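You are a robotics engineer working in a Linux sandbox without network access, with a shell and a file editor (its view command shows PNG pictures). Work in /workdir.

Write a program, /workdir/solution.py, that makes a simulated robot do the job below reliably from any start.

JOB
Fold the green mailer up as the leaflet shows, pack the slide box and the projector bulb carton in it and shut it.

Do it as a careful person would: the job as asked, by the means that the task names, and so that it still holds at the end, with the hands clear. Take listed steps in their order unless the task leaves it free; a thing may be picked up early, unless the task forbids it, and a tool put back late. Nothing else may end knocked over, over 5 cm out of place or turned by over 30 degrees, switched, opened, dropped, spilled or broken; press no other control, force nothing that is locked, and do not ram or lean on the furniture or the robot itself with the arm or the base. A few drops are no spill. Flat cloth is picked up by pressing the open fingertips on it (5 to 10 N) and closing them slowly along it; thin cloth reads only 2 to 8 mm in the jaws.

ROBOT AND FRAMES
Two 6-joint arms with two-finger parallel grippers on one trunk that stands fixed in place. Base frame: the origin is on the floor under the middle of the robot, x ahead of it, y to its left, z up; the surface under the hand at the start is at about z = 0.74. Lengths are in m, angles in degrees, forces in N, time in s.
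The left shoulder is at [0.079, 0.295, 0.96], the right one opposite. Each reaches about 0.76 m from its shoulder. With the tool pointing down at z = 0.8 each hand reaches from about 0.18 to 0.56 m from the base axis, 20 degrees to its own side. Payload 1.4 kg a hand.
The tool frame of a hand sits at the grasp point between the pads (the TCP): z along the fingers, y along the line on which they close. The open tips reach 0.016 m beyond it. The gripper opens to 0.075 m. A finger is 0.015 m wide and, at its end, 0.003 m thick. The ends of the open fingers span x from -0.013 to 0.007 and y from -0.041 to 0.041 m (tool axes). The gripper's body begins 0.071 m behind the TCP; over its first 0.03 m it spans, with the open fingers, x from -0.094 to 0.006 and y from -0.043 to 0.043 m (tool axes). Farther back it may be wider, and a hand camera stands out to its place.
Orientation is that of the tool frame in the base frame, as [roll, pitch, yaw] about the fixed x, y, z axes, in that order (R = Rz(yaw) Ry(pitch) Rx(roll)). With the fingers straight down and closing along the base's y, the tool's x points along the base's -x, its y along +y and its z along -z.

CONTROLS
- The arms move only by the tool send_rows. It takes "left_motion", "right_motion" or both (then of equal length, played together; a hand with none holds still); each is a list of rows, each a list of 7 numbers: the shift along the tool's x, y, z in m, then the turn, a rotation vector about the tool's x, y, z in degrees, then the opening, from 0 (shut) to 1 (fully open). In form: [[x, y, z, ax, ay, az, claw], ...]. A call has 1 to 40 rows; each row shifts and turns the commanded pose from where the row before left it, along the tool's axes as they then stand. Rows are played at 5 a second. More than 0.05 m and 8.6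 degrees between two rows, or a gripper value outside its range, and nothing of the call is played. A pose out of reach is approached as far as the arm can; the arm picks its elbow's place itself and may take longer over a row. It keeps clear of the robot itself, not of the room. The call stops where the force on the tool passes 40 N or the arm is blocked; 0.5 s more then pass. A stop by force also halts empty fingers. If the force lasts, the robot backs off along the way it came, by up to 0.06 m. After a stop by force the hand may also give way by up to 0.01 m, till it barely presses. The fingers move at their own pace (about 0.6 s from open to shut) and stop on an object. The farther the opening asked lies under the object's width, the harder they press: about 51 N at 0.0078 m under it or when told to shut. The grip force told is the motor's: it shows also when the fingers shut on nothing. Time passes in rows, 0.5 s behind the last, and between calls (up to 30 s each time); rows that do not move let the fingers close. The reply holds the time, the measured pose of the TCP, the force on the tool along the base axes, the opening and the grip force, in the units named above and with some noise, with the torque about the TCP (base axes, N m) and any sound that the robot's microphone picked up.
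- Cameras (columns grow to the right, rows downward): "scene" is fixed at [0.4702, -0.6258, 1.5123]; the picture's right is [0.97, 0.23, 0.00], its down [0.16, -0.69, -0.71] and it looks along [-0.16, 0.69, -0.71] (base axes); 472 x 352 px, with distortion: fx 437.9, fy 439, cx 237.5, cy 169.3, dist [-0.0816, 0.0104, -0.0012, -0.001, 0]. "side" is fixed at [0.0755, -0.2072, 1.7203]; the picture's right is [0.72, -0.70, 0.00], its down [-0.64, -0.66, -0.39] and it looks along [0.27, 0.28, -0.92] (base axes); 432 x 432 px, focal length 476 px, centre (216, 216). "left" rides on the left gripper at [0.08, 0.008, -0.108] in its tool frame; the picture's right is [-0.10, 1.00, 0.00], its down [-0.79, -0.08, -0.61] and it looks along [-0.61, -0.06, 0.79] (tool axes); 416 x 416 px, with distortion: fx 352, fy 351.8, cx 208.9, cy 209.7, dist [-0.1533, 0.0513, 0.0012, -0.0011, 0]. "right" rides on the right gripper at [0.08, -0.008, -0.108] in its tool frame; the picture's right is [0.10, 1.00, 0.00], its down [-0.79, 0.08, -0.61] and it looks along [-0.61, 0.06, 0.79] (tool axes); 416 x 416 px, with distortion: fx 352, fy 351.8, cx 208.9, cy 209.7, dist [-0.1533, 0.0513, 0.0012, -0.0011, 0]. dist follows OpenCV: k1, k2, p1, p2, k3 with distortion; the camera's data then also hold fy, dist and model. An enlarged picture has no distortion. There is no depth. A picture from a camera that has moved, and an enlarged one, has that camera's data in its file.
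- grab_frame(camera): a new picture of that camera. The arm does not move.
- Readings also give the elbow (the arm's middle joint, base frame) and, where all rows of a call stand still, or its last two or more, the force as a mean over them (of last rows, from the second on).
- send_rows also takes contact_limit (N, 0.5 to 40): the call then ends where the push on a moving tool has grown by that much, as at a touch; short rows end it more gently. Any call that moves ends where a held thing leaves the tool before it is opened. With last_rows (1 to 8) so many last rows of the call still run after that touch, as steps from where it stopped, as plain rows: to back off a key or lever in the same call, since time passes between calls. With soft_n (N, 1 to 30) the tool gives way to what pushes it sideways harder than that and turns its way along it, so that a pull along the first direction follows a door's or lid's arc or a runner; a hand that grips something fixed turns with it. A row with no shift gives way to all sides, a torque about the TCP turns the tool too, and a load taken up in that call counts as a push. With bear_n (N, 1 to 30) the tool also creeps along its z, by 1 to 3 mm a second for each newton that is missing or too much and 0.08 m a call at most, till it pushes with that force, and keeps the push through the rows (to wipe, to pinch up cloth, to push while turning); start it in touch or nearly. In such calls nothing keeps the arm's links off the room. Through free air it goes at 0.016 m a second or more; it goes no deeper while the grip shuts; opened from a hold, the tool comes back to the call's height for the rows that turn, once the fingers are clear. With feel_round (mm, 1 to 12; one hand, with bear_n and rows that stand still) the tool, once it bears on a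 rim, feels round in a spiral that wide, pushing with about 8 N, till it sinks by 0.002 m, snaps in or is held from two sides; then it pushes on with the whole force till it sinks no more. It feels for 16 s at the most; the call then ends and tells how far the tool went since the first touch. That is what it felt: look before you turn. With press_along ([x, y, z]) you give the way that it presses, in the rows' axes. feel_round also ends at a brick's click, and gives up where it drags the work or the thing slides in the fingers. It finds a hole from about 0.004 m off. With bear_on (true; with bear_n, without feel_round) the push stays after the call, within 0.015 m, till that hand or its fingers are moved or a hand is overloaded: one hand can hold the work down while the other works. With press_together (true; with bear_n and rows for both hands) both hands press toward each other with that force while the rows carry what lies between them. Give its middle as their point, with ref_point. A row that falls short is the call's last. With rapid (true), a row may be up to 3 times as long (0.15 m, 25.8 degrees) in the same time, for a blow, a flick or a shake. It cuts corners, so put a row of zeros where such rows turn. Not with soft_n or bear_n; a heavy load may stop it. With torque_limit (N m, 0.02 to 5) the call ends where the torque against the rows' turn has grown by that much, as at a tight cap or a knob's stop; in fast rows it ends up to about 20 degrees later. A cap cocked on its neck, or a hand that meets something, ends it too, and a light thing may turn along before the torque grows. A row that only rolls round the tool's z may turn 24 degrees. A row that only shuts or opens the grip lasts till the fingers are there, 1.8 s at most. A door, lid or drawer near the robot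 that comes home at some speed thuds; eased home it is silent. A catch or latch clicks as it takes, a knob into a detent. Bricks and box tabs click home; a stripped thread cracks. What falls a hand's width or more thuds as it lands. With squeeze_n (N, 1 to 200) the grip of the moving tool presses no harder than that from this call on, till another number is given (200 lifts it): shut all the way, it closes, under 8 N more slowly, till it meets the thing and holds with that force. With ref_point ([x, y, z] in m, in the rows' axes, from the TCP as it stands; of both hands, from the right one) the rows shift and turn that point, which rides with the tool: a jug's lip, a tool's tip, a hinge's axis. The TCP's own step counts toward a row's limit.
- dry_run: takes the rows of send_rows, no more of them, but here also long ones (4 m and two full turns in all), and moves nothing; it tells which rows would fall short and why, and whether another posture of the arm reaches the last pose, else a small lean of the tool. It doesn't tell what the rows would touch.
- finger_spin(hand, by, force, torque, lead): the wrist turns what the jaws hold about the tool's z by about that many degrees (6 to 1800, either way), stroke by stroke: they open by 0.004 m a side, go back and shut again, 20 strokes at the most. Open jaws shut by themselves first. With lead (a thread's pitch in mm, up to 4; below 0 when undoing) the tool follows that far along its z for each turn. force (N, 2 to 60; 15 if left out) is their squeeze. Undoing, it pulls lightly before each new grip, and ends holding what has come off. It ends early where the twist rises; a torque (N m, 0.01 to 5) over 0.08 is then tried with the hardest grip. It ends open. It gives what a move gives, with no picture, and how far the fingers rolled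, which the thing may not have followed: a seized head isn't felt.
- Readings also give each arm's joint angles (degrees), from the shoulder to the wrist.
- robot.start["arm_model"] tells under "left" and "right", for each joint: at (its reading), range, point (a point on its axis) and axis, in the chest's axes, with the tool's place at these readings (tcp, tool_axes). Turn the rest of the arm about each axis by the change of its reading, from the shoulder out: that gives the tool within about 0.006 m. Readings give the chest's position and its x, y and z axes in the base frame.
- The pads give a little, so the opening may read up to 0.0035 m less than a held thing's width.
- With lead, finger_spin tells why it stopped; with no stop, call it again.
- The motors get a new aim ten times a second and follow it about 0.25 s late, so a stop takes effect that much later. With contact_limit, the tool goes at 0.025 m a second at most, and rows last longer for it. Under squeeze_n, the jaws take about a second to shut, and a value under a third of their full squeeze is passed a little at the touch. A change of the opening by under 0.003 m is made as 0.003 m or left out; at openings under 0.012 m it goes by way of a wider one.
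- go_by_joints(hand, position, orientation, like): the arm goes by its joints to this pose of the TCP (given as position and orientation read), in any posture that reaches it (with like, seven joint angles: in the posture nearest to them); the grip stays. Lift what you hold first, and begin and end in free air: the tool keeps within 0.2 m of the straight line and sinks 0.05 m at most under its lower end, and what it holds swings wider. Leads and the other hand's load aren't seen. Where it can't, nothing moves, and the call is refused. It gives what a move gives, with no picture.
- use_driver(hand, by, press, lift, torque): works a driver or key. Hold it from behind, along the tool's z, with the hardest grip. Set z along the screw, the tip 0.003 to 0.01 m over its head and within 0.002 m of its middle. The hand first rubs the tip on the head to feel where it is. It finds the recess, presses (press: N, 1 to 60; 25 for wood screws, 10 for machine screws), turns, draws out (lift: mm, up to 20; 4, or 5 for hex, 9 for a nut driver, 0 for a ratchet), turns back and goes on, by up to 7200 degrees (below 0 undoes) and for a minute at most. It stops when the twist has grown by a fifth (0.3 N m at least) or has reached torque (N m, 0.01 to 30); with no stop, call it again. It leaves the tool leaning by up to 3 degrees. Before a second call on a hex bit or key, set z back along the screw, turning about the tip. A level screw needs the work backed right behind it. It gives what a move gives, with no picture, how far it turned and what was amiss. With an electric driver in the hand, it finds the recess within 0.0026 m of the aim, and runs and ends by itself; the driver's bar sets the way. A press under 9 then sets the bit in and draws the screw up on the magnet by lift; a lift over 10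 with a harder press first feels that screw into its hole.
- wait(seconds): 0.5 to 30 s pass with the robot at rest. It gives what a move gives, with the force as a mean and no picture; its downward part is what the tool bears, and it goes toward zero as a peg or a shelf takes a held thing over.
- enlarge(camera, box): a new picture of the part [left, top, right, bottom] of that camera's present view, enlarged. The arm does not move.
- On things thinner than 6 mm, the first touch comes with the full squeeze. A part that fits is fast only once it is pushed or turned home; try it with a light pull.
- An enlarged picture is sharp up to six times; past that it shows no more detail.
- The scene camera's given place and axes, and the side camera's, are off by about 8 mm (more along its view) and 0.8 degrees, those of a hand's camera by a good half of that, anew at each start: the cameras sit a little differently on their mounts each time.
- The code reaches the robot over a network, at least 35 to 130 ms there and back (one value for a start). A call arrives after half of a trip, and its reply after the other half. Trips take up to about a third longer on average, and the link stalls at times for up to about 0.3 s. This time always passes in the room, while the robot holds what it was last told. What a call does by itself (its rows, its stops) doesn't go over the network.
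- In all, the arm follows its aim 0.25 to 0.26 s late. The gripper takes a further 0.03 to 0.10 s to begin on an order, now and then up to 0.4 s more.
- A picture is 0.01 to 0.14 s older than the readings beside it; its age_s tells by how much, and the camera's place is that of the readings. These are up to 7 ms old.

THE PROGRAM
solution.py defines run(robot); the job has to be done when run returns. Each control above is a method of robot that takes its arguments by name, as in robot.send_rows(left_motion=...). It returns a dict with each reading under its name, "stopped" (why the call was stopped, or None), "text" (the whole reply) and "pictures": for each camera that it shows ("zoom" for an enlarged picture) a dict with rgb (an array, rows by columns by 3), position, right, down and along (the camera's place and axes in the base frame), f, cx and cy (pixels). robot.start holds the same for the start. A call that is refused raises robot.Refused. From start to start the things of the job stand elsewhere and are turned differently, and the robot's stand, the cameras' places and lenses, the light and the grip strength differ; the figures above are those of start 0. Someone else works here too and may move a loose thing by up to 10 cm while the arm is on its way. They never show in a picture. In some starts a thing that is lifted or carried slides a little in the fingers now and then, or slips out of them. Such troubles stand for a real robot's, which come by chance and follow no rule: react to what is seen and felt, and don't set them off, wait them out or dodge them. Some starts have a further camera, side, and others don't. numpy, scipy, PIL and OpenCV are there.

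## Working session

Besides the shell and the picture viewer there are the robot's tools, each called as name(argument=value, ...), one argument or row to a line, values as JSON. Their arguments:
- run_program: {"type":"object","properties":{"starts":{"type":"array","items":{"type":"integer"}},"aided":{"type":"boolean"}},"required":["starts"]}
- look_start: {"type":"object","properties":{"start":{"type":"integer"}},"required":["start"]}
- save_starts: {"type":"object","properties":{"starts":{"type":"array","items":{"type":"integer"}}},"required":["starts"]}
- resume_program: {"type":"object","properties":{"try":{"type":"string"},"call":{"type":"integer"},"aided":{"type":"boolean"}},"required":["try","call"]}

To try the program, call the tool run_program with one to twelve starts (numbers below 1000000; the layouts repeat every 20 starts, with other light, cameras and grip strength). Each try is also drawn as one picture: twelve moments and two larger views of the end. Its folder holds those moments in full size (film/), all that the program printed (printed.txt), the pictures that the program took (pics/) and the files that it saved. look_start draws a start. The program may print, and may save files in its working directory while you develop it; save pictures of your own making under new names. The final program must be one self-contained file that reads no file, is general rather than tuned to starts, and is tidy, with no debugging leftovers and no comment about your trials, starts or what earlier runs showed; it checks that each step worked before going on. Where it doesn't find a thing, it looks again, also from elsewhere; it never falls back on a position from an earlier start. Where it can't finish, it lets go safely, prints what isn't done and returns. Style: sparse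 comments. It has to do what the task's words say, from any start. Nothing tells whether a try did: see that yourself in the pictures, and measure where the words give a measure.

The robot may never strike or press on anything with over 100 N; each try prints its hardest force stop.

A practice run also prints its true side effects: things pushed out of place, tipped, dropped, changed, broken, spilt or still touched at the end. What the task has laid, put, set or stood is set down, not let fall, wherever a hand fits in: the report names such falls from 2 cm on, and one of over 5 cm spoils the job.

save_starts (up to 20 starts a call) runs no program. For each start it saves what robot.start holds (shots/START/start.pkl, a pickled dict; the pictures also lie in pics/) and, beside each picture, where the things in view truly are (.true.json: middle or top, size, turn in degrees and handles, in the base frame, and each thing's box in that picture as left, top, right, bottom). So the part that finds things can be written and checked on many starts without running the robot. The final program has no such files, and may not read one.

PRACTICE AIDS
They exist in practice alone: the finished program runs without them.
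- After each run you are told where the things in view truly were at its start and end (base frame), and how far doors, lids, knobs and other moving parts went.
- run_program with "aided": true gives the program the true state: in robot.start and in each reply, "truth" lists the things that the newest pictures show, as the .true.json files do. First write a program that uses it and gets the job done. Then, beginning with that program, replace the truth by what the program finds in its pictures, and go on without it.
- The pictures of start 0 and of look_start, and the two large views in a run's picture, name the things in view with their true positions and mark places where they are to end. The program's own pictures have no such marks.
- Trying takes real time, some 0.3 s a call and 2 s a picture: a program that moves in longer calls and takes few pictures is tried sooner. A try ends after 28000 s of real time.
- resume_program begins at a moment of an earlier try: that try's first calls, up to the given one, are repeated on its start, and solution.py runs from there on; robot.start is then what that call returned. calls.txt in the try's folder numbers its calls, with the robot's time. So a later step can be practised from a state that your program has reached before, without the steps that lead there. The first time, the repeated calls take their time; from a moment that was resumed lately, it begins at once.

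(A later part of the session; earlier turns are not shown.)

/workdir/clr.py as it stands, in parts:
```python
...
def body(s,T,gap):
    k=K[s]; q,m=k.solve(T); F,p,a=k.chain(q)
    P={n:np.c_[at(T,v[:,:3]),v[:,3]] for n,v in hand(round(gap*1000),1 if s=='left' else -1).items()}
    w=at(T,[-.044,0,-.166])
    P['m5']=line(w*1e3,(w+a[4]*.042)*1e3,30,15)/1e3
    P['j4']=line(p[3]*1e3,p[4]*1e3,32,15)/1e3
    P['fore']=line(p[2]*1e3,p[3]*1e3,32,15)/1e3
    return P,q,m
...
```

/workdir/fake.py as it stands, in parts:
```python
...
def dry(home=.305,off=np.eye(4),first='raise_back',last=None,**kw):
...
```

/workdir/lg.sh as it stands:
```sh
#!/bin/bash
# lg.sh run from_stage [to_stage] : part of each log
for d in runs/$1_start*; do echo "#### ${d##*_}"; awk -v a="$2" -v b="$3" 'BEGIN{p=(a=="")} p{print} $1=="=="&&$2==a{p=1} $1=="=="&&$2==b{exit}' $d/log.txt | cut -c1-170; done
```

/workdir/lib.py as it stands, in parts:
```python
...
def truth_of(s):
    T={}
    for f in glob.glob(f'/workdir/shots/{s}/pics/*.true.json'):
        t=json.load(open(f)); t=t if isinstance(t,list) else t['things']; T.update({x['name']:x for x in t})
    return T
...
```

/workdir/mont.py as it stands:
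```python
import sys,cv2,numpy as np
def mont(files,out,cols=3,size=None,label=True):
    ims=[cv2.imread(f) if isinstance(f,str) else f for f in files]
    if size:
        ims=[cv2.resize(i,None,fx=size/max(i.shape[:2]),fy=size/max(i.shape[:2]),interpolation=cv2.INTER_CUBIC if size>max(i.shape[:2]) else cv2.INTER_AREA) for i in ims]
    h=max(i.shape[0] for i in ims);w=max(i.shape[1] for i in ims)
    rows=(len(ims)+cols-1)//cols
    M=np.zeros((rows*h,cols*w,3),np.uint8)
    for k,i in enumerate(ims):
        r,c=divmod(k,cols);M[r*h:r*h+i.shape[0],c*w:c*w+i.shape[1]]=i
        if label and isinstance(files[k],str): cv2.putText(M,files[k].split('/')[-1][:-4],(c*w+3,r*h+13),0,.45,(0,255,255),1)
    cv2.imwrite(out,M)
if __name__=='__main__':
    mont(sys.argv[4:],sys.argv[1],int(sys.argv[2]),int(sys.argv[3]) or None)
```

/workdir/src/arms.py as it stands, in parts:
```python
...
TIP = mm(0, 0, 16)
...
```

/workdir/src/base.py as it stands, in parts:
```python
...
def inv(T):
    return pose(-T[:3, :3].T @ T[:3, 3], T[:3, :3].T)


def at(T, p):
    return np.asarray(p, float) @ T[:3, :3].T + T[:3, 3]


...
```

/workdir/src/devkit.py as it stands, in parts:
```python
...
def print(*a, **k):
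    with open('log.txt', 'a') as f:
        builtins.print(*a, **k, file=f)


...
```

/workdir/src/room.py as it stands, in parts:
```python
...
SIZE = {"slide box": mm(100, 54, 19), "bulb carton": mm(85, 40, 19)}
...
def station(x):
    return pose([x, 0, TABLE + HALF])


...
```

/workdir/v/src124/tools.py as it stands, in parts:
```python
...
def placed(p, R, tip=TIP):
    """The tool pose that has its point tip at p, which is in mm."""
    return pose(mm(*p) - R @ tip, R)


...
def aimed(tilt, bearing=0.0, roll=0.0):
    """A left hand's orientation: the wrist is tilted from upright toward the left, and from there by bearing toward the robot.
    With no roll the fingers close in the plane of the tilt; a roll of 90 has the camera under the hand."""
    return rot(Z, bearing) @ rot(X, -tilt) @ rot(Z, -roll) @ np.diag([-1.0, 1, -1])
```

```bash
cd /workdir && ./lg.sh 127 ears | grep -v '^in \|^seat ' | cut -c1-150 | awk '/^####/{p=($2=="start6"||$2=="start19")} p' | head -120; cat clr.py; cat fake.py
```

```text
#### start19
pinched r [-62 -48 43] e [1 1 1] g2.7 
 @645 pinch_front [402 0] -0   fr=88
 @653 prop_back [401 -1] -0   ba=85
 @661 raise_flap [400 -4] -0   Lou=5 Lto=5 Lin=5
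 @666 raise_flap [400 -6] -0   Lou=91 Lto=73 Lin=12
 @675 sweep_in [402 -7] -0   Lto=83/86
 @687 clamp [404 -9] -1   Lfrea=99/90 Lbaea=97/89 Lto=81/78 Lin=95/103
 @694 prop_back [403 -9] -1   ba=91
SHORT [('left', '2', '0.005', '1.0'), ('right', '2', '0.01', '2.0')]
SHORT [('right', '1', '0.028', '5.0')]
Drawing back, as a move ended early (out of reach).
SHORT [('left', '1', '0.018', '3.0')]
SHORT [('left', '1', '0.023', '4.0')]
SHORT [('left', '1', '0.017', '3.0')]
SHORT [('left', '1', '0.017', '3.0')]
SHORT [('left', '1', '0.017', '3.0')]
SHORT [('left', '1', '0.016', '3.0')]
drift
drift
 @715 locate [404 -4] -1   ba=88? Lfrea=99? Lbaea=97? Lou=92? Lto=0? Lin=67?
pinched r [-52 -48 44] e [2 0 0] g2.7 
 @720 pinch_front [406 -5] -1   Lfrea=99/90 Lou=92/90 Lto=0/80 Lin=67/99
STOP stopped in row 3 (left hand): the force on the tool passed its limit at 40 N (the readings
 @729 raise_flap [405 -7] -1   Lou=92 Lto=5/80 Lin=67/99
 @734 raise_flap [405 -9] -1   Lbaea=97/90 Lou=90 Lto=93/80 Lin=67/99
drift
 @743 sweep_in [406 -10] -1   Lto=54/80 Lin=67/99
 @755 clamp [409 -13] -1   
SHORT [('left', '2', '0.004', '1.0'), ('right', '2', '0.01', '2.0')]
STOP stopped in row 2 (left hand): the arm was blocked (hand on something outside); the command
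SHORT [('left', '1', '0.016', '3.0'), ('right', '1', '0.01', '2.0')]
SHORT [('left', '1', '0.016', '3.0'), ('right', '1', '0.01', '2.0')]
SHORT [('left', '1', '0.016', '3.0'), ('right', '1', '0.01', '2.0')]
SHORT [('left', '1', '0.016', '3.0'), ('right', '1', '0.01', '2.0')]
SHORT [('left', '1', '0.016', '3.0'), ('right', '1', '0.01', '2.0')]
SHORT [('left', '1', '0.037', '6.0'), ('right', '1', '0.012', '2.0')]
Drawing back, as a move ended early (out of reach).
drift
SHORT [('left', '1', '0.011', '0.0')]
SHORT [('left', '1', '0.026', '0.0')]
SHORT [('left', '1', '0.035', '0.0')]
SHORT [('right', '1', '0.023', '5.0')]
SHORT [('right', '1', '0.018', '3.0')]
SHORT [('right', '1', '0.017', '3.0')]
SHORT [('right', '1', '0.018', '3.0')]
SHORT [('right', '1', '0.017', '3.0')]
drift
 @783 locate [411 5] -2   Lou=89 Lto=35/82 Lin=70/97
pinched r [-53 -48 44] e [-2 -2 -1] g2.7 
 @789 pinch_front [411 5] -2   Lto=35/82 Lin=70/97
drift
 @798 raise_flap [409 4] -2   Lbaea=97? Lou=88 Lto=35/82 Lin=70/97
 @803 raise_flap [410 2] -3   Lbaea=97/89 Lou=90 Lto=92/82 Lin=70/97
 @811 sweep_in [411 1] -2   Lto=89/82 Lin=70/97
 @822 clamp [412 -0] -3   
SHORT [('left', '2', '0.003', '1.0'), ('right', '2', '0.01', '2.0')]
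SHORT [('right', '1', '0.019', '3.0')]
SHORT [('right', '1', '0.019', '3.0')]
SHORT [('right', '1', '0.019', '3.0')]
SHORT [('right', '1', '0.019', '3.0')]
SHORT [('right', '1', '0.019', '3.0')]
STOP stopped in row 1 (left hand): the arm was blocked (hand on something outside); the command
SHORT [('left', '1', '0.032', '5.0'), ('right', '1', '0.011', '2.0')]
Drawing back, as a move ended early (out of reach).
drift
SHORT [('left', '1', '0.007', '0.0')]
SHORT [('left', '1', '0.022', '0.0')]
SHORT [('left', '1', '0.034', '0.0')]
SHORT [('right', '1', '0.026', '5.0')]
SHORT [('right', '1', '0.015', '2.0')]
SHORT [('right', '1', '0.015', '2.0')]
SHORT [('right', '1', '0.015', '2.0')]
SHORT [('right', '1', '0.015', '2.0')]
drift
 @850 locate [414 19] -5   Lou=89 Lto=39/83 Lin=79/97
TROUBLE the crease 'left top' does not stay folded
drift
#### start6
pinched r [-69 -48 40] e [1 2 -2] g2.7 
 @328 pinch_front [401 1] -1   fr=89
STOP stopped in row 19 (left hand): the arm was blocked; the commanded pose is now the measured
STOP stopped in row 6 (left hand): the arm was blocked (forearm on something outside); the comm
Drawing back, as a move ended early (stopped in row 6 (left hand): the arm was blocked (forearm on something outside); the commanded pose is now the m
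STOP stopped in row 3 (left hand): the arm was blocked (forearm on something outside); the comm
STOP stopped in row 3 (left hand): the arm was blocked (forearm on something outside); the comm
drift
 @342 locate [420 18] -0   fr=71? ba=67? Lou=1? Lto=0 Lin=0
pinched r [-66 -48 42] e [21 22 23] g0.0 
 @348 pinch_front [420 20] -0   
~8  @356 prop_back [406 12] 5   ba=70
 @364 raise_flap [407 1] 8   Lou=0
 @370 raise_flap [408 -1] 8   Lou=0 Lto=0 Lin=12?
Drawing back, as the left flap has not come up.
 @381 locate [404 -2] 8   Lou=0? Lto=0 Lin=0
pinched r [-66 -48 41] e [23 17 21] g0.0 
 @387 pinch_front [408 2] 8   
 @395 prop_back [394 -12] 13   ba=71
STOP stopped in row 3 (left hand): the force on the tool passed its limit at 40 N (the readings
STOP stopped in row 2 (left hand): the force on the tool passed its limit at 40 N (the readings
Drawing back, as a move ended early (stopped in row 2 (left hand): the force on the tool passed its limit at 40 N (the readings are from after the sto
SHORT [('left', '4', '0.011', '0.0')]
SHORT [('left', '1', '0.039', '0.0')]
 @410 locate [397 -19] 14   Lou=0 Lto=2 Lin=0
TROUBLE the crease 'left outer' does not stay folded
drift
import pickle
for f in ('base','model','arms'): exec(open(f'/workdir/src/{f}.py').read())
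from scipy.spatial.distance import cdist
st=pickle.load(open('/workdir/shots/18/start.pkl','rb'))
K={s:Kin(st['arm_model'][s],np.array(st['chest position'])) for s in SIDES}
def line(a,b,r,step=8):
    a,b=np.array(a,float),np.array(b,float); n=max(2,int(np.linalg.norm(b-a)/step)+1)
    return np.c_[np.linspace(a,b,n),np.full(n,r)]
import functools
@functools.lru_cache(None)
def hand(gap,sign):
    P={}; f=[]; t0=[]
    for z,x0 in ((15,-5),(10,-11),(4,-17),(-3,-24),(-11,-32),(-20,-41),(-30,-52),(-40,-66),(-52,-96)):
        r=(2.5+.28*(16-z))/2
        for s in (1,-1): (t0 if z>5 else f).append(line([6-r,s*(gap/2+r),z],[x0+r,s*(gap/2+r),z],r))
    P['tip']=np.vstack(t0); P['finger']=np.vstack(f)
    w=max(44,gap/2+27)
    P['rail']=np.vstack([line([-91,y,z],[-1,y,z],7,10) for y in np.linspace(-37,37,7) for z in (-67,-81)]+[line([-91,s*(w-5),-65],[-1,s*(w-5),-65],5,10) for s in (1,-1)])
    P['box']=line([-85,-5,-97],[-85,5,-97],12)
    P['cyl']=line([-44,0,-100],[-44,0,-170],29,15)
    P['cam']=np.vstack([line([-15,0,-122],[80,8*sign,-122],6),line([88,8*sign,-121],[88,8*sign,-121],18)])
    return {k:v/1000 for k,v in P.items()}
def body(s,T,gap):
    k=K[s]; q,m=k.solve(T); F,p,a=k.chain(q)
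    P={n:np.c_[at(T,v[:,:3]),v[:,3]] for n,v in hand(round(gap*1000),1 if s=='left' else -1).items()}
    w=at(T,[-.044,0,-.166])
    P['m5']=line(w*1e3,(w+a[4]*.042)*1e3,30,15)/1e3
    P['j4']=line(p[3]*1e3,p[4]*1e3,32,15)/1e3
    P['fore']=line(p[2]*1e3,p[3]*1e3,32,15)/1e3
    return P,q,m
def poly_d(Q,O):
    A,B=O,np.roll(O,-1,0); E=B-A; D=Q[:,None]-A
    t=np.clip((D*E).sum(2)/(E*E).sum(1),0,1); d=np.linalg.norm(D-t[...,None]*E,axis=2).min(1)
    c=((A[:,1]>Q[:,1:])!=(B[:,1]>Q[:,1:]))&(Q[:,:1]<A[:,0]+(Q[:,1:]-A[:,1])*E[:,0]/np.where(E[:,1]==0,1e-12,E[:,1]))
    return np.where(c.sum(1)%2,0,d)
def dists(P,frame,ang):
    out={}; names=list(P); S=np.vstack([P[n] for n in names]); idx=np.cumsum([0]+[len(P[n]) for n in names[:-1]])
    def put(k,d):
        for n,v in zip(names,np.minimum.reduceat(d-S[:,3],idx)): out[n,k]=v*1000
    for k,T in panel_poses(frame,ang).items():
        if abs(T[2,2]-1)<1e-6 and T[2,3]<.742: continue
        Q=at(inv(T),S[:,:3]); put(k,np.hypot(poly_d(Q[:,:2],PANELS[k][3]),Q[:,2])-HALF)
    put('table',S[:,2]-.743)
    d=np.maximum(np.array([-1,-1,.80])-S[:,:3],S[:,:3]-[.16,1,.89]); put('plate',np.linalg.norm(np.maximum(d,0),axis=1)+np.minimum(d.max(1),0))
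    return out
def report(tag,frame,ang,hands,below=12,skip=('tip',)):
    B={}; s=tag
    for side,(T,gap) in hands.items():
        P,q,m=body(side,T,gap); B[side]=P; d=dists(P,frame,ang)
        s+=f" | {side[0]} q{q.round().astype(int).tolist()} sp{m:.0f} "+" ".join(f"{a}/{b.replace('left ','L').replace('right ','R')}:{v:.0f}" for (a,b),v in sorted(d.items(),key=lambda kv:kv[1]) if v<below and a not in skip)
    if len(B)==2:
        d={(i,j):(cdist(a[:,:3],b[:,:3])-a[:,3:]-b[:,3]).min()*1000 for i,a in B['left'].items() for j,b in B['right'].items()}
        k=min(d,key=d.get); s+=f" | LR {k[0]}/{k[1]}:{d[k]:.0f}"
    print(s)
from lib import *
import lib, clr, builtins
G=lib.__dict__
G['f3']=lambda *a:''
for n in ('log','log_see','log_shot','log_item','log_survey','peek','log_lean'): G[n]=lambda *a,**k:None
exec(open('src/job.py').read(),G)
REC=[]; STAGE=['']
class FR:
    def __init__(s): s.start=pickle.load(open('shots/18/start.pkl','rb'))
def play(self,orders,**o):
    for s,r in orders.items():
        a=self[s]; a.cmd=a.read=r[-1][0]; a.q=a.kin.solve(a.read)[0]; a.opening=max(a.gap,JOB.width if a.gap==0 and o.get('squeeze_n') else 0)
    if STAGE[0].startswith('seat') and o.get('rest',1): pass
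_order=lib.Arm.order
def order(self,T,gap,push,tip):
    r=_order(self,T,gap,push,tip); REC.append((STAGE[0],self.side,self.aim,max(gap,self.opening if gap==0 else 0),JOB.frame,dict(JOB.angle),self.solve(self.aim)[1],np.linalg.norm(turn_of(self.aim[:3,:3].T@T[:3,:3])))); return r
lib.Arm.order=order; lib.Arm.true=lambda s:s.__dict__.get('aim') if 'aim' in s.__dict__ else s.kin.chain(s.q)[0]
lib.Arms.play=play; lib.Arms.wait=lambda s,t:None
class FJ(lib.Job):
    width=0; off=np.eye(4); ear_rest=17; lids=[0,78,90,92]
    def see(self,doubt={}):
        f=sys._getframe(1).f_code.co_name
        for c,(lo,hi) in doubt.items():
            if c=='left back ear' and f!='ear': v=self.ear_rest
            elif c=='back': v={'lift_back':54 if self.frame[0,3]>.29 else 30,'over_back':144 if lo>=100 else 84,'ear':63,'prop_back':84}[f]
            elif c=='front': v={'pry_front':22,'over_front':85,'ear':70}[f]
            elif c=='lid': v=self.lids.pop(0)
            else: v=57 if c=='tuck' else 97 if 'ear' in c or 'wing' in c else self.angle[c]
            self.angle[c]=v
    def slide(self,t):
        lib.Job.slide(self,t); self.frame=t@self.off
    def seat(self,side):
        lib.Job.seat(self,side); self.arms.clicks+=1
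    def find(self,n): self.width=SIZE[n][1]
    def spot_item(self,n,T): self.k=getattr(self,'k',0)+1; return self.k%2==0
STAGES=[s.__name__ for _,s in lib.STEPS]
def dry(home=.305,off=np.eye(4),first='raise_back',last=None,**kw):
    global JOB
    REC.clear(); STAGE[0]=''; JOB=FJ(FR()); JOB.lids=[0,78,90,48,48,78,90,75,85,92]; JOB.__dict__.update(kw); JOB.off=off; JOB.home=station(home); JOB.frame=station(home+.02)@off; JOB.item={n:PARK[s] for n,s in zip(SIZE,SIDES)}
    JOB.retire(*SIDES); S=STAGES; JOB.drag(station(home))
    for n in S[S.index(first):S.index(last)+1 if last else None]:
        STAGE[0]=n; JOB.width=0
        try: getattr(JOB,n)()
        except Trouble as e: builtins.print(n,'TROUBLE',e)
    return list(REC)
if __name__=='__main__':
    H=np.full((140,240),.2); who=np.full(H.shape,-1); S=STAGES
    for home in (.27,.305):
        R=dry(home); print(len(R))
        for n in S:
            r=[x for x in R if x[0]==n]
            if not r: continue
            pl=[];
            for x in r:
                P=np.vstack(list(clr.body(x[1],x[2],x[3])[0].values()))
                d=np.maximum(np.array([-1,-1,.80])-P[:,:3],P[:,:3]-[.16,1,.89]); pl.append((np.linalg.norm(np.maximum(d,0),axis=1)-P[:,3]).min())
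                if n=='pack': continue
                for p in P[P[:,2]-P[:,3]<.82]:
                    k=int(p[3]/.005+.5); i,j=int((.75-p[0])/.005),int((.6-p[1])/.005); dd=p[3]**2-.005**2*(np.mgrid[-k:k+1,-k:k+1]**2).sum(0); h=np.where(dd>-1e-5,p[2]-np.sqrt(np.abs(dd))-.74,1); sl=np.s_[i-k:i+k+1,j-k:j+k+1]
                    who[sl]=np.where(h<H[sl],S.index(n),who[sl]); H[sl]=np.minimum(H[sl],h)
            if min(x[6] for x in r)<8 or min(pl)<.02: print(home,n,len(r),'spare %.0f lean %.0f plate %.0f'%(min(x[6] for x in r),max(x[7] for x in r),1000*min(pl)))
    im=np.full(H.shape+(3,),255,np.uint8)
    for h,c in ((.06,(220,220,220)),(.042,(150,220,220)),(.031,(80,160,255)),(.022,(90,90,240))): im[H<h]=c
    im=cv2.resize(im,None,fx=6,fy=6,interpolation=0); px=lambda P:(np.c_[(.6-P[:,1]),(.75-P[:,0])]*1200).astype(np.int32)
    for v in np.arange(-.5,.6,.1): cv2.line(im,*map(tuple,px(np.array([[.05,v],[.75,v]])).tolist()),(120,120,120),1); cv2.putText(im,f'{v:.1f}',tuple(px(np.array([[.63,v]]))[0].tolist()),0,.5,0)
    for v in np.arange(.1,.75,.1): cv2.line(im,*map(tuple,px(np.array([[v,-.6],[v,.6]])).tolist()),(120,120,120),1); cv2.putText(im,f'{v:.1f}',tuple(px(np.array([[v,.43]]))[0].tolist()),0,.5,0)
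    for i in range(2,140,5):
        for j in range(2,240,5):
            if H[i,j]<.042: cv2.putText(im,str(who[i,j]),(j*6-6,i*6+6),0,.4,0)
    for s,n in zip(SIDES,SIZE): cv2.polylines(im,[px(footprint(n,PARK[s]))],True,(255,0,0),2)
    for k in range(20):
        for n,t in truth_of(k).items():
            if 'size' in t and 'centre' in t and not n.startswith('green') and 'goal' not in n and max(t['size'])<.6:
                h=np.array(t['size'])/2; c=(200,0,200) if 'leaflet' in n else (0,160,0) if any(n.endswith(i) for i in SIZE) else (0,0,0)
                if n.startswith('green') or (c==(0,160,0) and 1): continue
                cv2.polylines(im,[px(rectangle(pose(t['centre'],rot(Z,t.get('yaw',0))),-h,h))],True,c,1)
    cv2.imwrite('v/a.png',im[0:700,200:1250]); print(list(enumerate(S)))
```

```bash
cd /workdir && ./lg.sh 127 ears right_wall | cut -c1-120 | awk '/^####/{p=($2!="start6"&&$2!="start19")} p' | grep -v '^in ' | head -150; echo; grep -h -c SHORT runs/124_start*/log.txt | tr '\n' ' '
```

```text
#### start0
pinched r [-67 -48 41] e [2 -1 -2] g2.7 
 @325 pinch_front [404 -0] -0   fr=88
 @333 prop_back [403 -1] 0   ba=84
 @341 raise_flap [402 -6] -0   Lou=5 Lto=5 Lin=5
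 @346 raise_flap [401 -6] -0   Lou=91 Lto=71 Lin=12
 @354 sweep_in [403 -8] -1   Lto=83
 @366 clamp [405 -10] -1   Lfrea=98/89 Lbaea=96/89 Lto=81 Lin=95/102
 @373 prop_back [404 -10] -0   ba=91
seat 6 1 l [-12 78 69] e [-4 -2 -0] g3.4 
 @381 seat [404 -8] -1   
 @387 latch [406 -11] -0   Lin=95/99
 @395 latch [406 -11] -0   Lou=89 Lto=86 Lin=93
== left_wall 396 t=595
pinched l [-53 48 44] e [-2 -0 -0] g2.7 
 @403 pinch_front [405 -13] -1   
 @411 raise_flap [405 -11] -0   Rou=6 Rto=5 Rin=5
 @416 raise_flap [405 -9] -0   Rou=91 Rto=74 Rin=12
 @425 sweep_in [405 -7] 0   Rto=82
 @437 clamp [405 -5] 0   Rfrea=97/90 Rbaea=96/90 Rto=81 Rin=95/99
 @443 latch [405 -3] 0   
 @451 latch [405 -3] 0   Rou=90 Rto=86/89 Rin=93
== right_wall 452 t=654
#### start15
pinched r [-65 -48 42] e [-1 0 -1] g2.8 
 @271 pinch_front [403 0] -0   fr=89
 @279 prop_back [402 -1] 0   ba=89
 @287 raise_flap [402 -2] -0   Lou=4 Lto=5 Lin=5
 @292 raise_flap [401 -4] -0   Lou=91 Lto=70 Lin=12
 @301 sweep_in [403 -5] -0   Lto=86 Lin=12/9
 @312 clamp [404 -5] 0   Lfrea=99/89 Lbaea=95/90 Lto=81 Lin=95/99
 @317 latch [404 -5] 0   
 @324 latch [404 -5] 0   Lou=89 Lto=86/95 Lin=93/85
== left_wall 325 t=497
pinched l [-53 48 44] e [2 3 -1] g2.8 
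 @331 pinch_front [407 -5] 1   
 @339 raise_flap [407 -4] 1   Rou=7 Rto=5 Rin=5
 @344 raise_flap [407 -3] 1   Rou=91 Rto=72 Rin=12
 @352 sweep_in [409 -1] 1   li=-0/-3 Rto=82/85 Rin=12/9
 @362 clamp [411 3] 1   Lto=86? Rfrea=99/90 Rbaea=97/90 Rto=81 Rin=95/99
 @368 latch [420 6] 1   li=-0? Lto=86/94
 @375 latch [420 6] 1   Rou=89 Rto=86/93 Rin=93/86
== right_wall 376 t=555
#### start16
pinched r [-67 -48 41] e [-1 -2 -3] g2.6 
 @315 pinch_front [398 2] 1   fr=89
 @323 prop_back [397 1] 1   ba=87
 @331 raise_flap [397 1] 1   Lou=8 Lto=5 Lin=5
 @336 raise_flap [396 0] 1   Lou=91 Lto=67 Lin=12
 @345 sweep_in [398 -1] 1   fr=86 Lto=87
 @357 clamp [397 -3] 0   Lfrea=98/89 Lbaea=94/89 Lto=81 Lin=95/101
 @364 prop_back [397 -3] 0   ba=90
seat 6 1 l [-12 78 69] e [-3 1 -0] g3.9 
seat 10 1 l [-12 78 69] e [-2 0 0] g3.9 
seat 14 1 l [-12 78 69] e [-1 -0 0] g3.9 
seat 18 1 l [-12 78 69] e [-1 -1 1] g3.9 
seat 18 1 l [-12 78 69] e [-0 1 1] g3.9 
 @375 seat [397 -1] 0   Lto=81/86 Lin=95
 @380 latch [398 -3] 0   
 @387 latch [398 -3] 0   fr=88? Lou=89
== left_wall 388 t=570
pinched l [-53 48 44] e [-0 -1 2] g2.6 
 @394 pinch_front [401 -4] -0   
 @402 raise_flap [401 -3] -0   Rou=5 Rto=5 Rin=5
 @407 raise_flap [401 -1] 0   Rou=91 Rto=75 Rin=12
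 @415 sweep_in [403 -1] -0   Rto=83
 @425 clamp [406 1] -1   Rfrea=98/90 Rbaea=96/90 Rin=95
 @430 latch [407 2] -1   
 @437 latch [407 3] -1   Rou=89 Rto=86/91 Rin=93/88
== right_wall 438 t=627
#### start8
pinched r [-66 -48 41] e [-1 1 0] g2.9 
 @320 pinch_front [404 1] 0   fr=89
 @327 prop_back [403 -0] 0   ba=90
 @334 raise_flap [403 -3] 0   Lou=6 Lto=5 Lin=5
 @338 raise_flap [403 -4] 0   Lou=91 Lto=68 Lin=12
 @346 sweep_in [404 -5] -0   fr=86 Lto=83
 @358 clamp [405 -6] 1   fr=88 Lfrea=98/90 Lbaea=96/90 Lto=81 Lin=95/100
 @363 latch [407 -6] 1   
 @370 latch [406 -6] 1   Lou=89 Lto=86 Lin=93
== left_wall 371 t=575
pinched l [-53 48 44] e [1 0 1] g2.7 
 @377 pinch_front [409 -8] 0   
 @385 raise_flap [407 -5] 0   Rou=5 Rto=5 Rin=5
 @389 raise_flap [409 -1] 1   ba=87? Rou=91 Rto=71 Rin=12
 @397 sweep_in [409 -1] 1   Rto=83
 @408 clamp [409 1] 0   Rfrea=98/90 Rbaea=97/90 Rin=95/98
 @413 latch [410 2] 0   
 @420 latch [410 2] 0   ba=89? Rou=90 Rto=86 Rin=93
== right_wall 421 t=634

0 0 0 0 0 0 0 0 
```

```bash
cd /workdir && cat g4.py g5.py | head -60; grep -n "out of reach" runs/127_start19/calls.txt | head -3 | cut -c1-600; ls runs/127_start19 | grep -v 'see_\|item_' | head -30; sed -n 1,3p runs/127_start19/calls.txt | cut -c1-400; cat runs/127_start19/printed.txt | head -20 | cut -c1-300
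```

```text
import fake, clr, numpy as np
from fake import *
R=dry(.305,last='raise_back'); R=[r for r in R if r[0]=='raise_back']
right=None; k=0
for i,r in enumerate(R):
    if r[1]=='right': right=(r[2],r[3]); continue
    p=1000*at(inv(r[4])@r[2],lib.pad(.06)); a=np.degrees(np.arctan2(p[2],p[0]-51.7))
    if r[3]>.059 and r[3]<.061 and a>60 and right:
        k+=1
        if k%3==0:
            for lag in (0,):
                clr.report(f'{i} a={a:.0f} v={p[1]:.0f}',r[4],{'back':a+2-lag,'left back ear':17},{'left':(r[2],r[3]),'right':right},below=10)
import fake, clr, numpy as np
from fake import *
R=dry(.305)
last=None
for i,r in enumerate(R):
    k=clr.K[r[1]]; q,m=k.solve(r[2]); F,p,a=k.chain(q)
    J=np.vstack([np.cross(a,F[:3,3]-p).T,a.T]); g=np.linalg.norm(np.linalg.inv(J.T)[:3]*np.array([.6,.9,.5,.1,.1,.1]),2)
    if m<7 or r[7]>0.5 or g>11:
        key=(r[0],r[1],int(np.argmin(np.minimum(q-k.lo,k.hi-q))))
        if key!=last or i>li+6: print(i,r[0],r[1],q.round().astype(int),f'sp{m:.0f} lean{r[7]:.0f} g{g:.0f}',(1000*at(inv(r[4])@r[2],TIP)).round()); li=i
        last=key
calls.txt
cp_back_wall.pkl
cp_ears.pkl
cp_front_wall.pkl
cp_raise_back.pkl
cp_square.pkl
cp_survey.pkl
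film
film.png
log.txt
pics
printed.txt
solution.py
1 3.4 s send_rows
2 3.6 s grab_frame
3 3.8 s grab_frame
```

```bash
cd /workdir && grep -h survey runs/12[4-7]_start*/log.txt | grep -v == | cut -c1-120; cat lib.py | head -40; cat > g7.py <<'E'
import fake, clr, numpy as np
from fake import *
R=dry(.305,last='left_wall')
cur={}
best=[]
from scipy.spatial.distance import cdist
for i,r in enumerate(R):
    cur[r[1]]=(r[2],r[3])
    if r[0]!='left_wall' or len(cur)<2: continue
    B={s:clr.body(s,*cur[s])[0] for s in cur}
    d={(a_,b_):(cdist(a[:,:3],b[:,:3])-a[:,3:]-b[:,3]).min()*1000 for a_,a in B['left'].items() for b_,b in B['right'].items() if a_ not in('tip','finger') and b_ not in ('tip','finger')}
    k=min(d,key=d.get)
    if d[k]<45 and i%2: print(i,r[1][0],(1000*at(inv(r[4])@cur['left'][0],TIP)).round(),(1000*at(inv(r[4])@cur['right'][0],TIP)).round(),k,round(d[k]))
E
python3 g7.py | head -70
```

```text
survey [12, 11] 27 chi 0.54 0.89 [-0 -1 -0] [1 0 0 -1 2 2] [-1 0 -1 1 -1 -4]
survey [10, 10] 24 chi 0.53 0.82 [-8 -3 -0] [-0 0 -0 3 -1 -1] [-0 1 -0 1 -0 0]
survey [10, 12] 26 chi 0.47 0.88 [3 -1 -0] [0 0 -0 -2 1 -3] [0 0 -1 -0 1 -4]
survey [11, 12] 27 chi 0.52 3.05 [1 -1 0] [-0 0 -0 -0 -1 4] [-1 1 -1 -1 -2 -1]
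survey [11, 12] 27 chi 0.48 0.92 [-1 3 -0] [-1 0 0 2 -1 -2] [-0 -0 -0 -1 -2 2]
survey [11, 12] 27 chi 0.47 1.29 [-0 2 -0] [0 0 -0 -2 2 2] [-1 0 -0 -0 -2 2]
survey [11, 11] 26 chi 0.47 0.94 [-3 -3 -1] [0 1 -0 -1 -0 -0] [-1 1 -0 1 -0 -3]
survey [12, 11] 27 chi 0.52 0.96 [-6 -4 0] [-1 0 0 2 -0 2] [-0 0 -0 0 -1 -1]
survey [12, 12] 28 chi 0.45 0.84 [2 -1 -1] [0 -0 -1 -1 1 3] [-0 0 -1 -0 0 -2]
survey [11, 12] 27 chi 0.51 0.89 [7 -5 -1] [0 0 -0 -4 -0 -3] [0 0 -1 -2 2 -3]
survey [12, 11] 27 chi 0.52 1.19 [-0 -1 -0] [1 0 0 -2 3 2] [-1 1 -1 1 -1 -4]
survey [12, 12] 28 chi 0.56 0.88 [6 4 1] [-1 0 -0 -2 -0 -2] [-0 0 -0 -3 -3 -2]
survey [12, 12] 28 chi 0.54 0.94 [4 -2 0] [1 0 -0 -2 2 4] [0 0 -0 -2 1 -2]
survey [12, 12] 28 chi 0.47 0.73 [-1 3 -0] [-1 0 0 2 -1 -2] [-0 -0 -0 -1 -2 2]
survey [12, 11] 27 chi 0.55 0.99 [-6 -4 0] [-1 0 0 2 -0 2] [-0 0 -0 0 -1 -1]
survey [12, 10] 26 chi 0.56 0.86 [-3 -3 -0] [-1 0 -1 1 -4 1] [-0 0 -0 -0 -0 -1]
survey [12, 12] 28 chi 0.44 0.80 [2 -1 -1] [0 -0 -1 -1 1 3] [-0 0 -1 -0 0 -2]
survey [11, 11] 26 chi 0.50 0.83 [7 -5 -1] [0 0 -0 -4 -0 -3] [0 0 -1 -2 2 -3]
survey [11, 11] 26 chi 0.53 1.21 [-0 -1 -0] [1 0 1 -2 3 2] [-1 1 -1 1 -1 -4]
survey [12, 12] 28 chi 0.48 0.93 [4 -2 0] [1 -0 -0 -2 2 4] [0 0 -0 -2 1 -2]
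survey [12, 12] 28 chi 0.44 0.80 [-1 3 -0] [-1 0 -0 2 -1 -2] [-0 -0 -0 -1 -2 2]
survey [12, 11] 27 chi 0.53 0.93 [-6 -4 0] [-1 0 0 2 -0 2] [-0 0 -0 0 -1 -1]
survey [12, 12] 28 chi 0.47 0.92 [3 -1 -1] [0 -0 -1 -1 1 3] [-0 0 -1 -0 0 -2]
survey [12, 12] 28 chi 0.51 0.84 [6 4 0] [-1 0 -1 -1 -0 -2] [-1 0 -0 -3 -3 -2]
survey [12, 12] 28 chi 0.54 0.90 [4 -2 0] [1 0 -1 -2 2 4] [0 0 -0 -2 1 -2]
survey [11, 12] 27 chi 0.47 0.84 [-1 3 -0] [-1 0 -0 2 -1 -2] [-0 -0 -0 -1 -2 2]
survey [12, 10] 26 chi 0.55 1.03 [-7 -4 0] [-1 0 0 2 -0 2] [-0 0 -0 0 -1 -1]
survey [12, 11] 27 chi 0.53 0.85 [-3 -3 -0] [-1 0 -0 0 -4 1] [-0 0 0 -0 -0 -1]
import sys,pickle,glob,json,os,time
for f in ('base','model','arms','tools','room','sight','eyes'): exec(open(f'/workdir/src/{f}.py').read())
from mont import mont
np.set_printoptions(precision=2,suppress=True,linewidth=200)
def overlay(v,frame,angle,reach=.003):
    im=np.clip(v.rgb*(0.55+.45*v.free[...,None]),0,255).astype(np.uint8)[:,:,::-1].copy(); im=cv2.resize(im,None,fx=2,fy=2)
    poses=stacked(frame,angle)
    for T,(n,p) in zip(poses,PANELS.items()):
        o=np.pad(p[3],((0,0),(0,1))); o[:,2]=HALF*np.sign((v.T[:3,3]-T[:3,3])@T[:3,2])
        for a,b in zip(o,np.roll(o,-1,0)):
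            uv=v.project(at(T,np.linspace(a,b,max(2,int(np.linalg.norm(b-a)/.004)))))
            for q in uv: cv2.circle(im,tuple(np.clip(2*q+.5,-50,2000).round().astype(int).tolist()),1,(0,0,255),-1)
    return im
def truth_of(s):
    T={}
    for f in glob.glob(f'/workdir/shots/{s}/pics/*.true.json'):
        t=json.load(open(f)); t=t if isinstance(t,list) else t['things']; T.update({x['name']:x for x in t})
    return T
def frame_of(T):
    m=T['green mailer']; return pose([*m['centre'][:2],.7415],rot(Z,(m['yaw']+180)%180-90))
FLAT=dict.fromkeys(CREASES,0.)
def err(D): return np.r_[D[:3,3]*1000,turn_of(D[:3,:3])]
1099 r [-30.  34.  78.] [-52. -48.  44.] ('rail', 'rail') 39
1101 r [-30.  34.  78.] [-52. -48.  44.] ('rail', 'rail') 39
1103 r [-30.  34.  78.] [-52. -48.  69.] ('rail', 'rail') 39
1113 r [-30.  34.  78.] [-31. -23. 120.] ('rail', 'rail') 44
1119 r [-30.  34.  78.] [ -3.  27. 105.] ('rail', 'rail') 5
1121 r [-30.  34.  78.] [-3. 26. 86.] ('rail', 'rail') 7
1123 r [-30.  34.  78.] [-3. 25. 68.] ('rail', 'rail') 12
1125 l [-30.  55. 100.] [-3. 25. 68.] ('rail', 'rail') 39
1151 l [-10.  88.  22.] [-10.  72.  11.] ('rail', 'rail') 42
1153 l [-10.  88.  22.] [-10.  72.  11.] ('rail', 'rail') 42
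1155 l [-10.  88.  22.] [-10.  72.  11.] ('rail', 'rail') 42
1157 l [-10.  88.  22.] [-10.  72.   8.] ('rail', 'rail') 42
1159 l [-10.  88.  22.] [-10.  72.   5.] ('rail', 'rail') 43
1161 l [-10.  88.  22.] [-10.  72.   5.] ('rail', 'rail') 43
1163 l [-10.  88.  22.] [-10.  72.   5.] ('rail', 'rail') 43
1207 l [-12.  78.  85.] [-10.  72.   5.] ('rail', 'j4') 32
1209 l [-12.  78.  76.] [-10.  72.   5.] ('rail', 'rail') 31
1211 l [-12.  78.  70.] [-10.  72.   5.] ('rail', 'rail') 26
1213 r [-12.  78.  69.] [-9. 72.  5.] ('rail', 'rail') 26
1215 r [-12.  78.  69.] [-8. 73.  5.] ('rail', 'rail') 28
1217 r [-12.  78.  69.] [-8. 73. 10.] ('rail', 'rail') 23
1219 r [-12.  78.  69.] [-8. 73. 12.] ('rail', 'rail') 21
1221 r [-12.  78.  69.] [-8. 73. 12.] ('rail', 'rail') 21
1223 r [-12.  78.  69.] [-8. 73. 12.] ('rail', 'rail') 21
1225 r [-12.  78.  69.] [-9. 73. 10.] ('rail', 'rail') 23
1227 r [-12.  78.  69.] [-9. 72.  7.] ('rail', 'rail') 24
1229 r [-12.  78.  69.] [-10.  72.   5.] ('rail', 'rail') 25
1231 l [-12.  78.  69.] [-10.  72.   5.] ('rail', 'rail') 26
1233 l [-12.  78.  90.] [-10.  72.   5.] ('rail', 'j4') 32
```

```bash
cd /workdir && grep -n "ear \|item slide" runs/127_start6/log.txt | tail -8 | cut -c1-140; cat > g8.py <<'E'
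import fake, clr, numpy as np
from fake import *
from lib import *
F=station(.401)
G=lib.__dict__
for a in (50,57,62,66,70,78,85,90):
  for v in (150,66):
    R=aimed(*(np.interp(a,(50,57,70,85),k) for k in ((79,78,69,66),(-10,-12,-12,-12))))
    T=F@placed(G['behind'](1,a,48,v,10),R)
    P,q,m=clr.body('left',T,0)
    low={n:(p[np.argmin(p[:,2]-p[:,3])][:3]*1000).round().tolist()+[round(1000*((p[:,2]-p[:,3]).min()-.74))] for n,p in P.items() if (p[:,2]-p[:,3]).min()<.79 and n not in('tip','finger')}
    print(a,v,q.round(),low)
E
python3 g8.py; python3 - <<'E'
import sys; sys.path.insert(0,'/workdir')
from lib import *
for k in range(20):
    T=truth_of(k)
    print(k,[(n[:12],(np.array(t['centre'])*1000).round().tolist(),(np.array(t['size'])*1000).round().tolist(),round(t.get('yaw',0))) for n,t in T.items() if 'size' in t and 'centre' in t and not n.startswith('green') and 'goal' not in n and t['centre'][1]>.25 and t['centre'][2]<.9 and not any(n.endswith(i) for i in SIZE)])
E
```

```text
59:ear r [47 -49 19] e [4 -1 2] g0.0 
60: @282 ear [401 -0] -1   ba=63 Rbaea=97
61:ear r [-47 -49 19] e [-4 0 -1] g0.0 
62: @291 ear [400 -1] -1   fr=67 Rfrea=99
64:ear l [47 49 19] e [3 2 2] g0.0 
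65: @310 ear [401 1] -1   ba=62 Lbaea=95
66:ear l [-47 49 19] e [-5 2 -2] g0.0 
67: @319 ear [401 2] -0   fr=67 Lfrea=96
50 150 [ -2. 101.  14. 113.  16. -48.] {'rail': [596.0, 220.0, 749.0, 4], 'box': [594.0, 245.0, 788.0, 36], 'cyl': [554.0, 254.0, 794.0, 25], 'cam': [428.0, 299.0, 790.0, 32], 'm5': [594.0, 319.0, 776.0, 6], 'j4': [559.0, 318.0, 784.0, 12]}
50 66 [  7.  93.  26.  74.  11. -14.] {'rail': [596.0, 136.0, 749.0, 4], 'box': [594.0, 161.0, 788.0, 36], 'cyl': [554.0, 170.0, 794.0, 25], 'cam': [428.0, 215.0, 790.0, 32], 'm5': [606.0, 229.0, 797.0, 27], 'j4': [604.0, 230.0, 798.0, 26]}
57 150 [ -2. 100.  14. 114.  18. -50.] {'rail': [594.0, 217.0, 755.0, 10], 'box': [594.0, 241.0, 795.0, 43], 'cyl': [554.0, 252.0, 800.0, 31], 'cam': [429.0, 301.0, 797.0, 39], 'm5': [595.0, 316.0, 783.0, 13], 'j4': [559.0, 315.0, 791.0, 19]}
57 66 [  8.  98.  14.  87.  13. -20.] {'rail': [594.0, 133.0, 755.0, 10], 'box': [594.0, 157.0, 795.0, 43], 'cyl': [554.0, 168.0, 800.0, 31], 'cam': [429.0, 217.0, 797.0, 39], 'm5': [607.0, 226.0, 800.0, 30], 'j4': [599.0, 227.0, 802.0, 30]}
62 150 [ -1.  98.  14. 108.  20. -42.] {'rail': [591.0, 218.0, 763.0, 18], 'cyl': [550.0, 250.0, 810.0, 41], 'cam': [426.0, 300.0, 808.0, 50], 'm5': [596.0, 313.0, 801.0, 31], 'j4': [574.0, 313.0, 805.0, 33]}
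62 66 [  8.  88.  31.  74.  16. -15.] {'rail': [591.0, 134.0, 763.0, 18], 'cyl': [550.0, 166.0, 810.0, 41], 'cam': [426.0, 216.0, 808.0, 50], 'm5': [604.0, 223.0, 818.0, 48], 'j4': [602.0, 223.0, 818.0, 46]}
66 150 [ -1.  97.  14. 104.  22. -37.] {'rail': [589.0, 218.0, 770.0, 25], 'cyl': [547.0, 249.0, 818.0, 49], 'm5': [595.0, 311.0, 814.0, 44], 'j4': [583.0, 311.0, 817.0, 45]}
66 66 [  8.  82.  41.  68.  19. -11.] {'rail': [589.0, 134.0, 770.0, 25], 'cyl': [547.0, 165.0, 818.0, 49]}
70 150 [ -1.  95.  14. 101.  24. -32.] {'rail': [586.0, 219.0, 776.0, 31]}
70 66 [ 9. 78. 47. 63. 21. -9.] {'rail': [586.0, 135.0, 776.0, 31]}
78 150 [ -1.  83.  36.  88.  26. -30.] {'rail': [580.0, 219.0, 781.0, 36]}
78 66 [ 9. 74. 53. 60. 23. -8.] {'rail': [580.0, 135.0, 781.0, 36]}
85 150 [ -0.  78.  45.  83.  27. -28.] {'rail': [575.0, 219.0, 786.0, 41]}
85 66 [ 9. 72. 57. 57. 24. -6.] {'rail': [575.0, 135.0, 786.0, 41]}
90 150 [ -0.  77.  48.  81.  27. -28.] {'rail': [570.0, 219.0, 787.0, 42]}
90 66 [ 9. 70. 60. 55. 24. -6.] {'rail': [570.0, 135.0, 787.0, 42]}
0 []
1 [('pump housing', [384.0, 642.0, 869.0], [142.0, 124.0, 52.0], -90), ('pump gasket', [375.0, 650.0, 841.0], [112.0, 112.0, 3.0], -90), ('pump motor', [375.0, 650.0, 828.0], [148.0, 148.0, 175.0], -90), ('worn impelle', [270.0, 460.0, 753.0], [76.0, 76.0, 26.0], -90), ('scrap tray', [450.0, 415.0, 754.0], [125.0, 115.0, 28.0], -90)]
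2 [('worn impelle', [320.0, 610.0, 753.0], [76.0, 76.0, 26.0], -90), ('scrap tray', [500.0, 565.0, 754.0], [125.0, 115.0, 28.0], -90), ('pump housing', [434.0, 792.0, 869.0], [142.0, 124.0, 52.0], -90)]
3 [('worn impelle', [320.0, 510.0, 753.0], [76.0, 76.0, 26.0], -90), ('pump housing', [434.0, 692.0, 869.0], [142.0, 124.0, 52.0], -90), ('scrap tray', [500.0, 465.0, 754.0], [125.0, 115.0, 28.0], -90), ('pump gasket', [425.0, 700.0, 841.0], [112.0, 112.0, 3.0], -90), ('pump motor', [425.0, 700.0, 828.0], [148.0, 148.0, 175.0], -90)]
4 [('worn impelle', [320.0, 560.0, 753.0], [76.0, 76.0, 26.0], -90), ('scrap tray', [500.0, 515.0, 754.0], [125.0, 115.0, 28.0], -90), ('pump housing', [434.0, 742.0, 869.0], [142.0, 124.0, 52.0], -90)]
5 [('worn impelle', [320.0, 610.0, 753.0], [76.0, 76.0, 26.0], -90), ('pump housing', [434.0, 792.0, 869.0], [142.0, 124.0, 52.0], -90), ('scrap tray', [500.0, 565.0, 754.0], [125.0, 115.0, 28.0], -90)]
6 []
7 [('worn impelle', [270.0, 560.0, 753.0], [76.0, 76.0, 26.0], -90), ('pump housing', [384.0, 742.0, 869.0], [142.0, 124.0, 52.0], -90), ('pump gasket', [375.0, 750.0, 841.0], [112.0, 112.0, 3.0], -90), ('scrap tray', [450.0, 515.0, 754.0], [125.0, 115.0, 28.0], -90), ('pump motor', [375.0, 750.0, 828.0], [148.0, 148.0, 175.0], -90)]
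8 []
9 [('worn impelle', [320.0, 660.0, 753.0], [76.0, 76.0, 26.0], -90), ('scrap tray', [500.0, 615.0, 754.0], [125.0, 115.0, 28.0], -90)]
10 [('worn impelle', [370.0, 510.0, 753.0], [76.0, 76.0, 26.0], -90), ('pump housing', [484.0, 692.0, 869.0], [142.0, 124.0, 52.0], -90), ('pump gasket', [475.0, 700.0, 841.0], [112.0, 112.0, 3.0], -90), ('pump motor', [475.0, 700.0, 828.0], [148.0, 148.0, 175.0], -90), ('scrap tray', [550.0, 465.0, 754.0], [125.0, 115.0, 28.0], -90)]
11 [('worn impelle', [320.0, 510.0, 753.0], [76.0, 76.0, 26.0], -90), ('pump housing', [434.0, 692.0, 869.0], [142.0, 124.0, 52.0], -90), ('pump gasket', [425.0, 700.0, 841.0], [112.0, 112.0, 3.0], -90), ('scrap tray', [500.0, 465.0, 754.0], [125.0, 115.0, 28.0], -90)]
12 [('pump housing', [384.0, 692.0, 869.0], [142.0, 124.0, 52.0], -90), ('worn impelle', [270.0, 510.0, 753.0], [76.0, 76.0, 26.0], -90), ('pump gasket', [375.0, 700.0, 841.0], [112.0, 112.0, 3.0], -90), ('scrap tray', [450.0, 465.0, 754.0], [125.0, 115.0, 28.0], -90), ('pump motor', [375.0, 700.0, 828.0], [148.0, 148.0, 175.0], -90)]
13 [('worn impelle', [270.0, 610.0, 753.0], [76.0, 76.0, 26.0], -90), ('scrap tray', [450.0, 565.0, 754.0], [125.0, 115.0, 28.0], -90), ('pump motor', [375.0, 800.0, 828.0], [148.0, 148.0, 175.0], -90)]
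14 []
15 [('worn impelle', [320.0, 610.0, 753.0], [76.0, 76.0, 26.0], -90), ('scrap tray', [500.0, 565.0, 754.0], [125.0, 115.0, 28.0], -90)]
16 [('worn impelle', [370.0, 510.0, 753.0], [76.0, 76.0, 26.0], -90)]
17 []
18 [('pump housing', [384.0, 642.0, 869.0], [142.0, 124.0, 52.0], -90), ('pump gasket', [375.0, 650.0, 841.0], [112.0, 112.0, 3.0], -90), ('scrap tray', [450.0, 415.0, 754.0], [125.0, 115.0, 28.0], -90), ('worn impelle', [270.0, 460.0, 753.0], [76.0, 76.0, 26.0], -90), ('pump motor', [375.0, 650.0, 828.0], [148.0, 148.0, 175.0], -90)]
19 []
```

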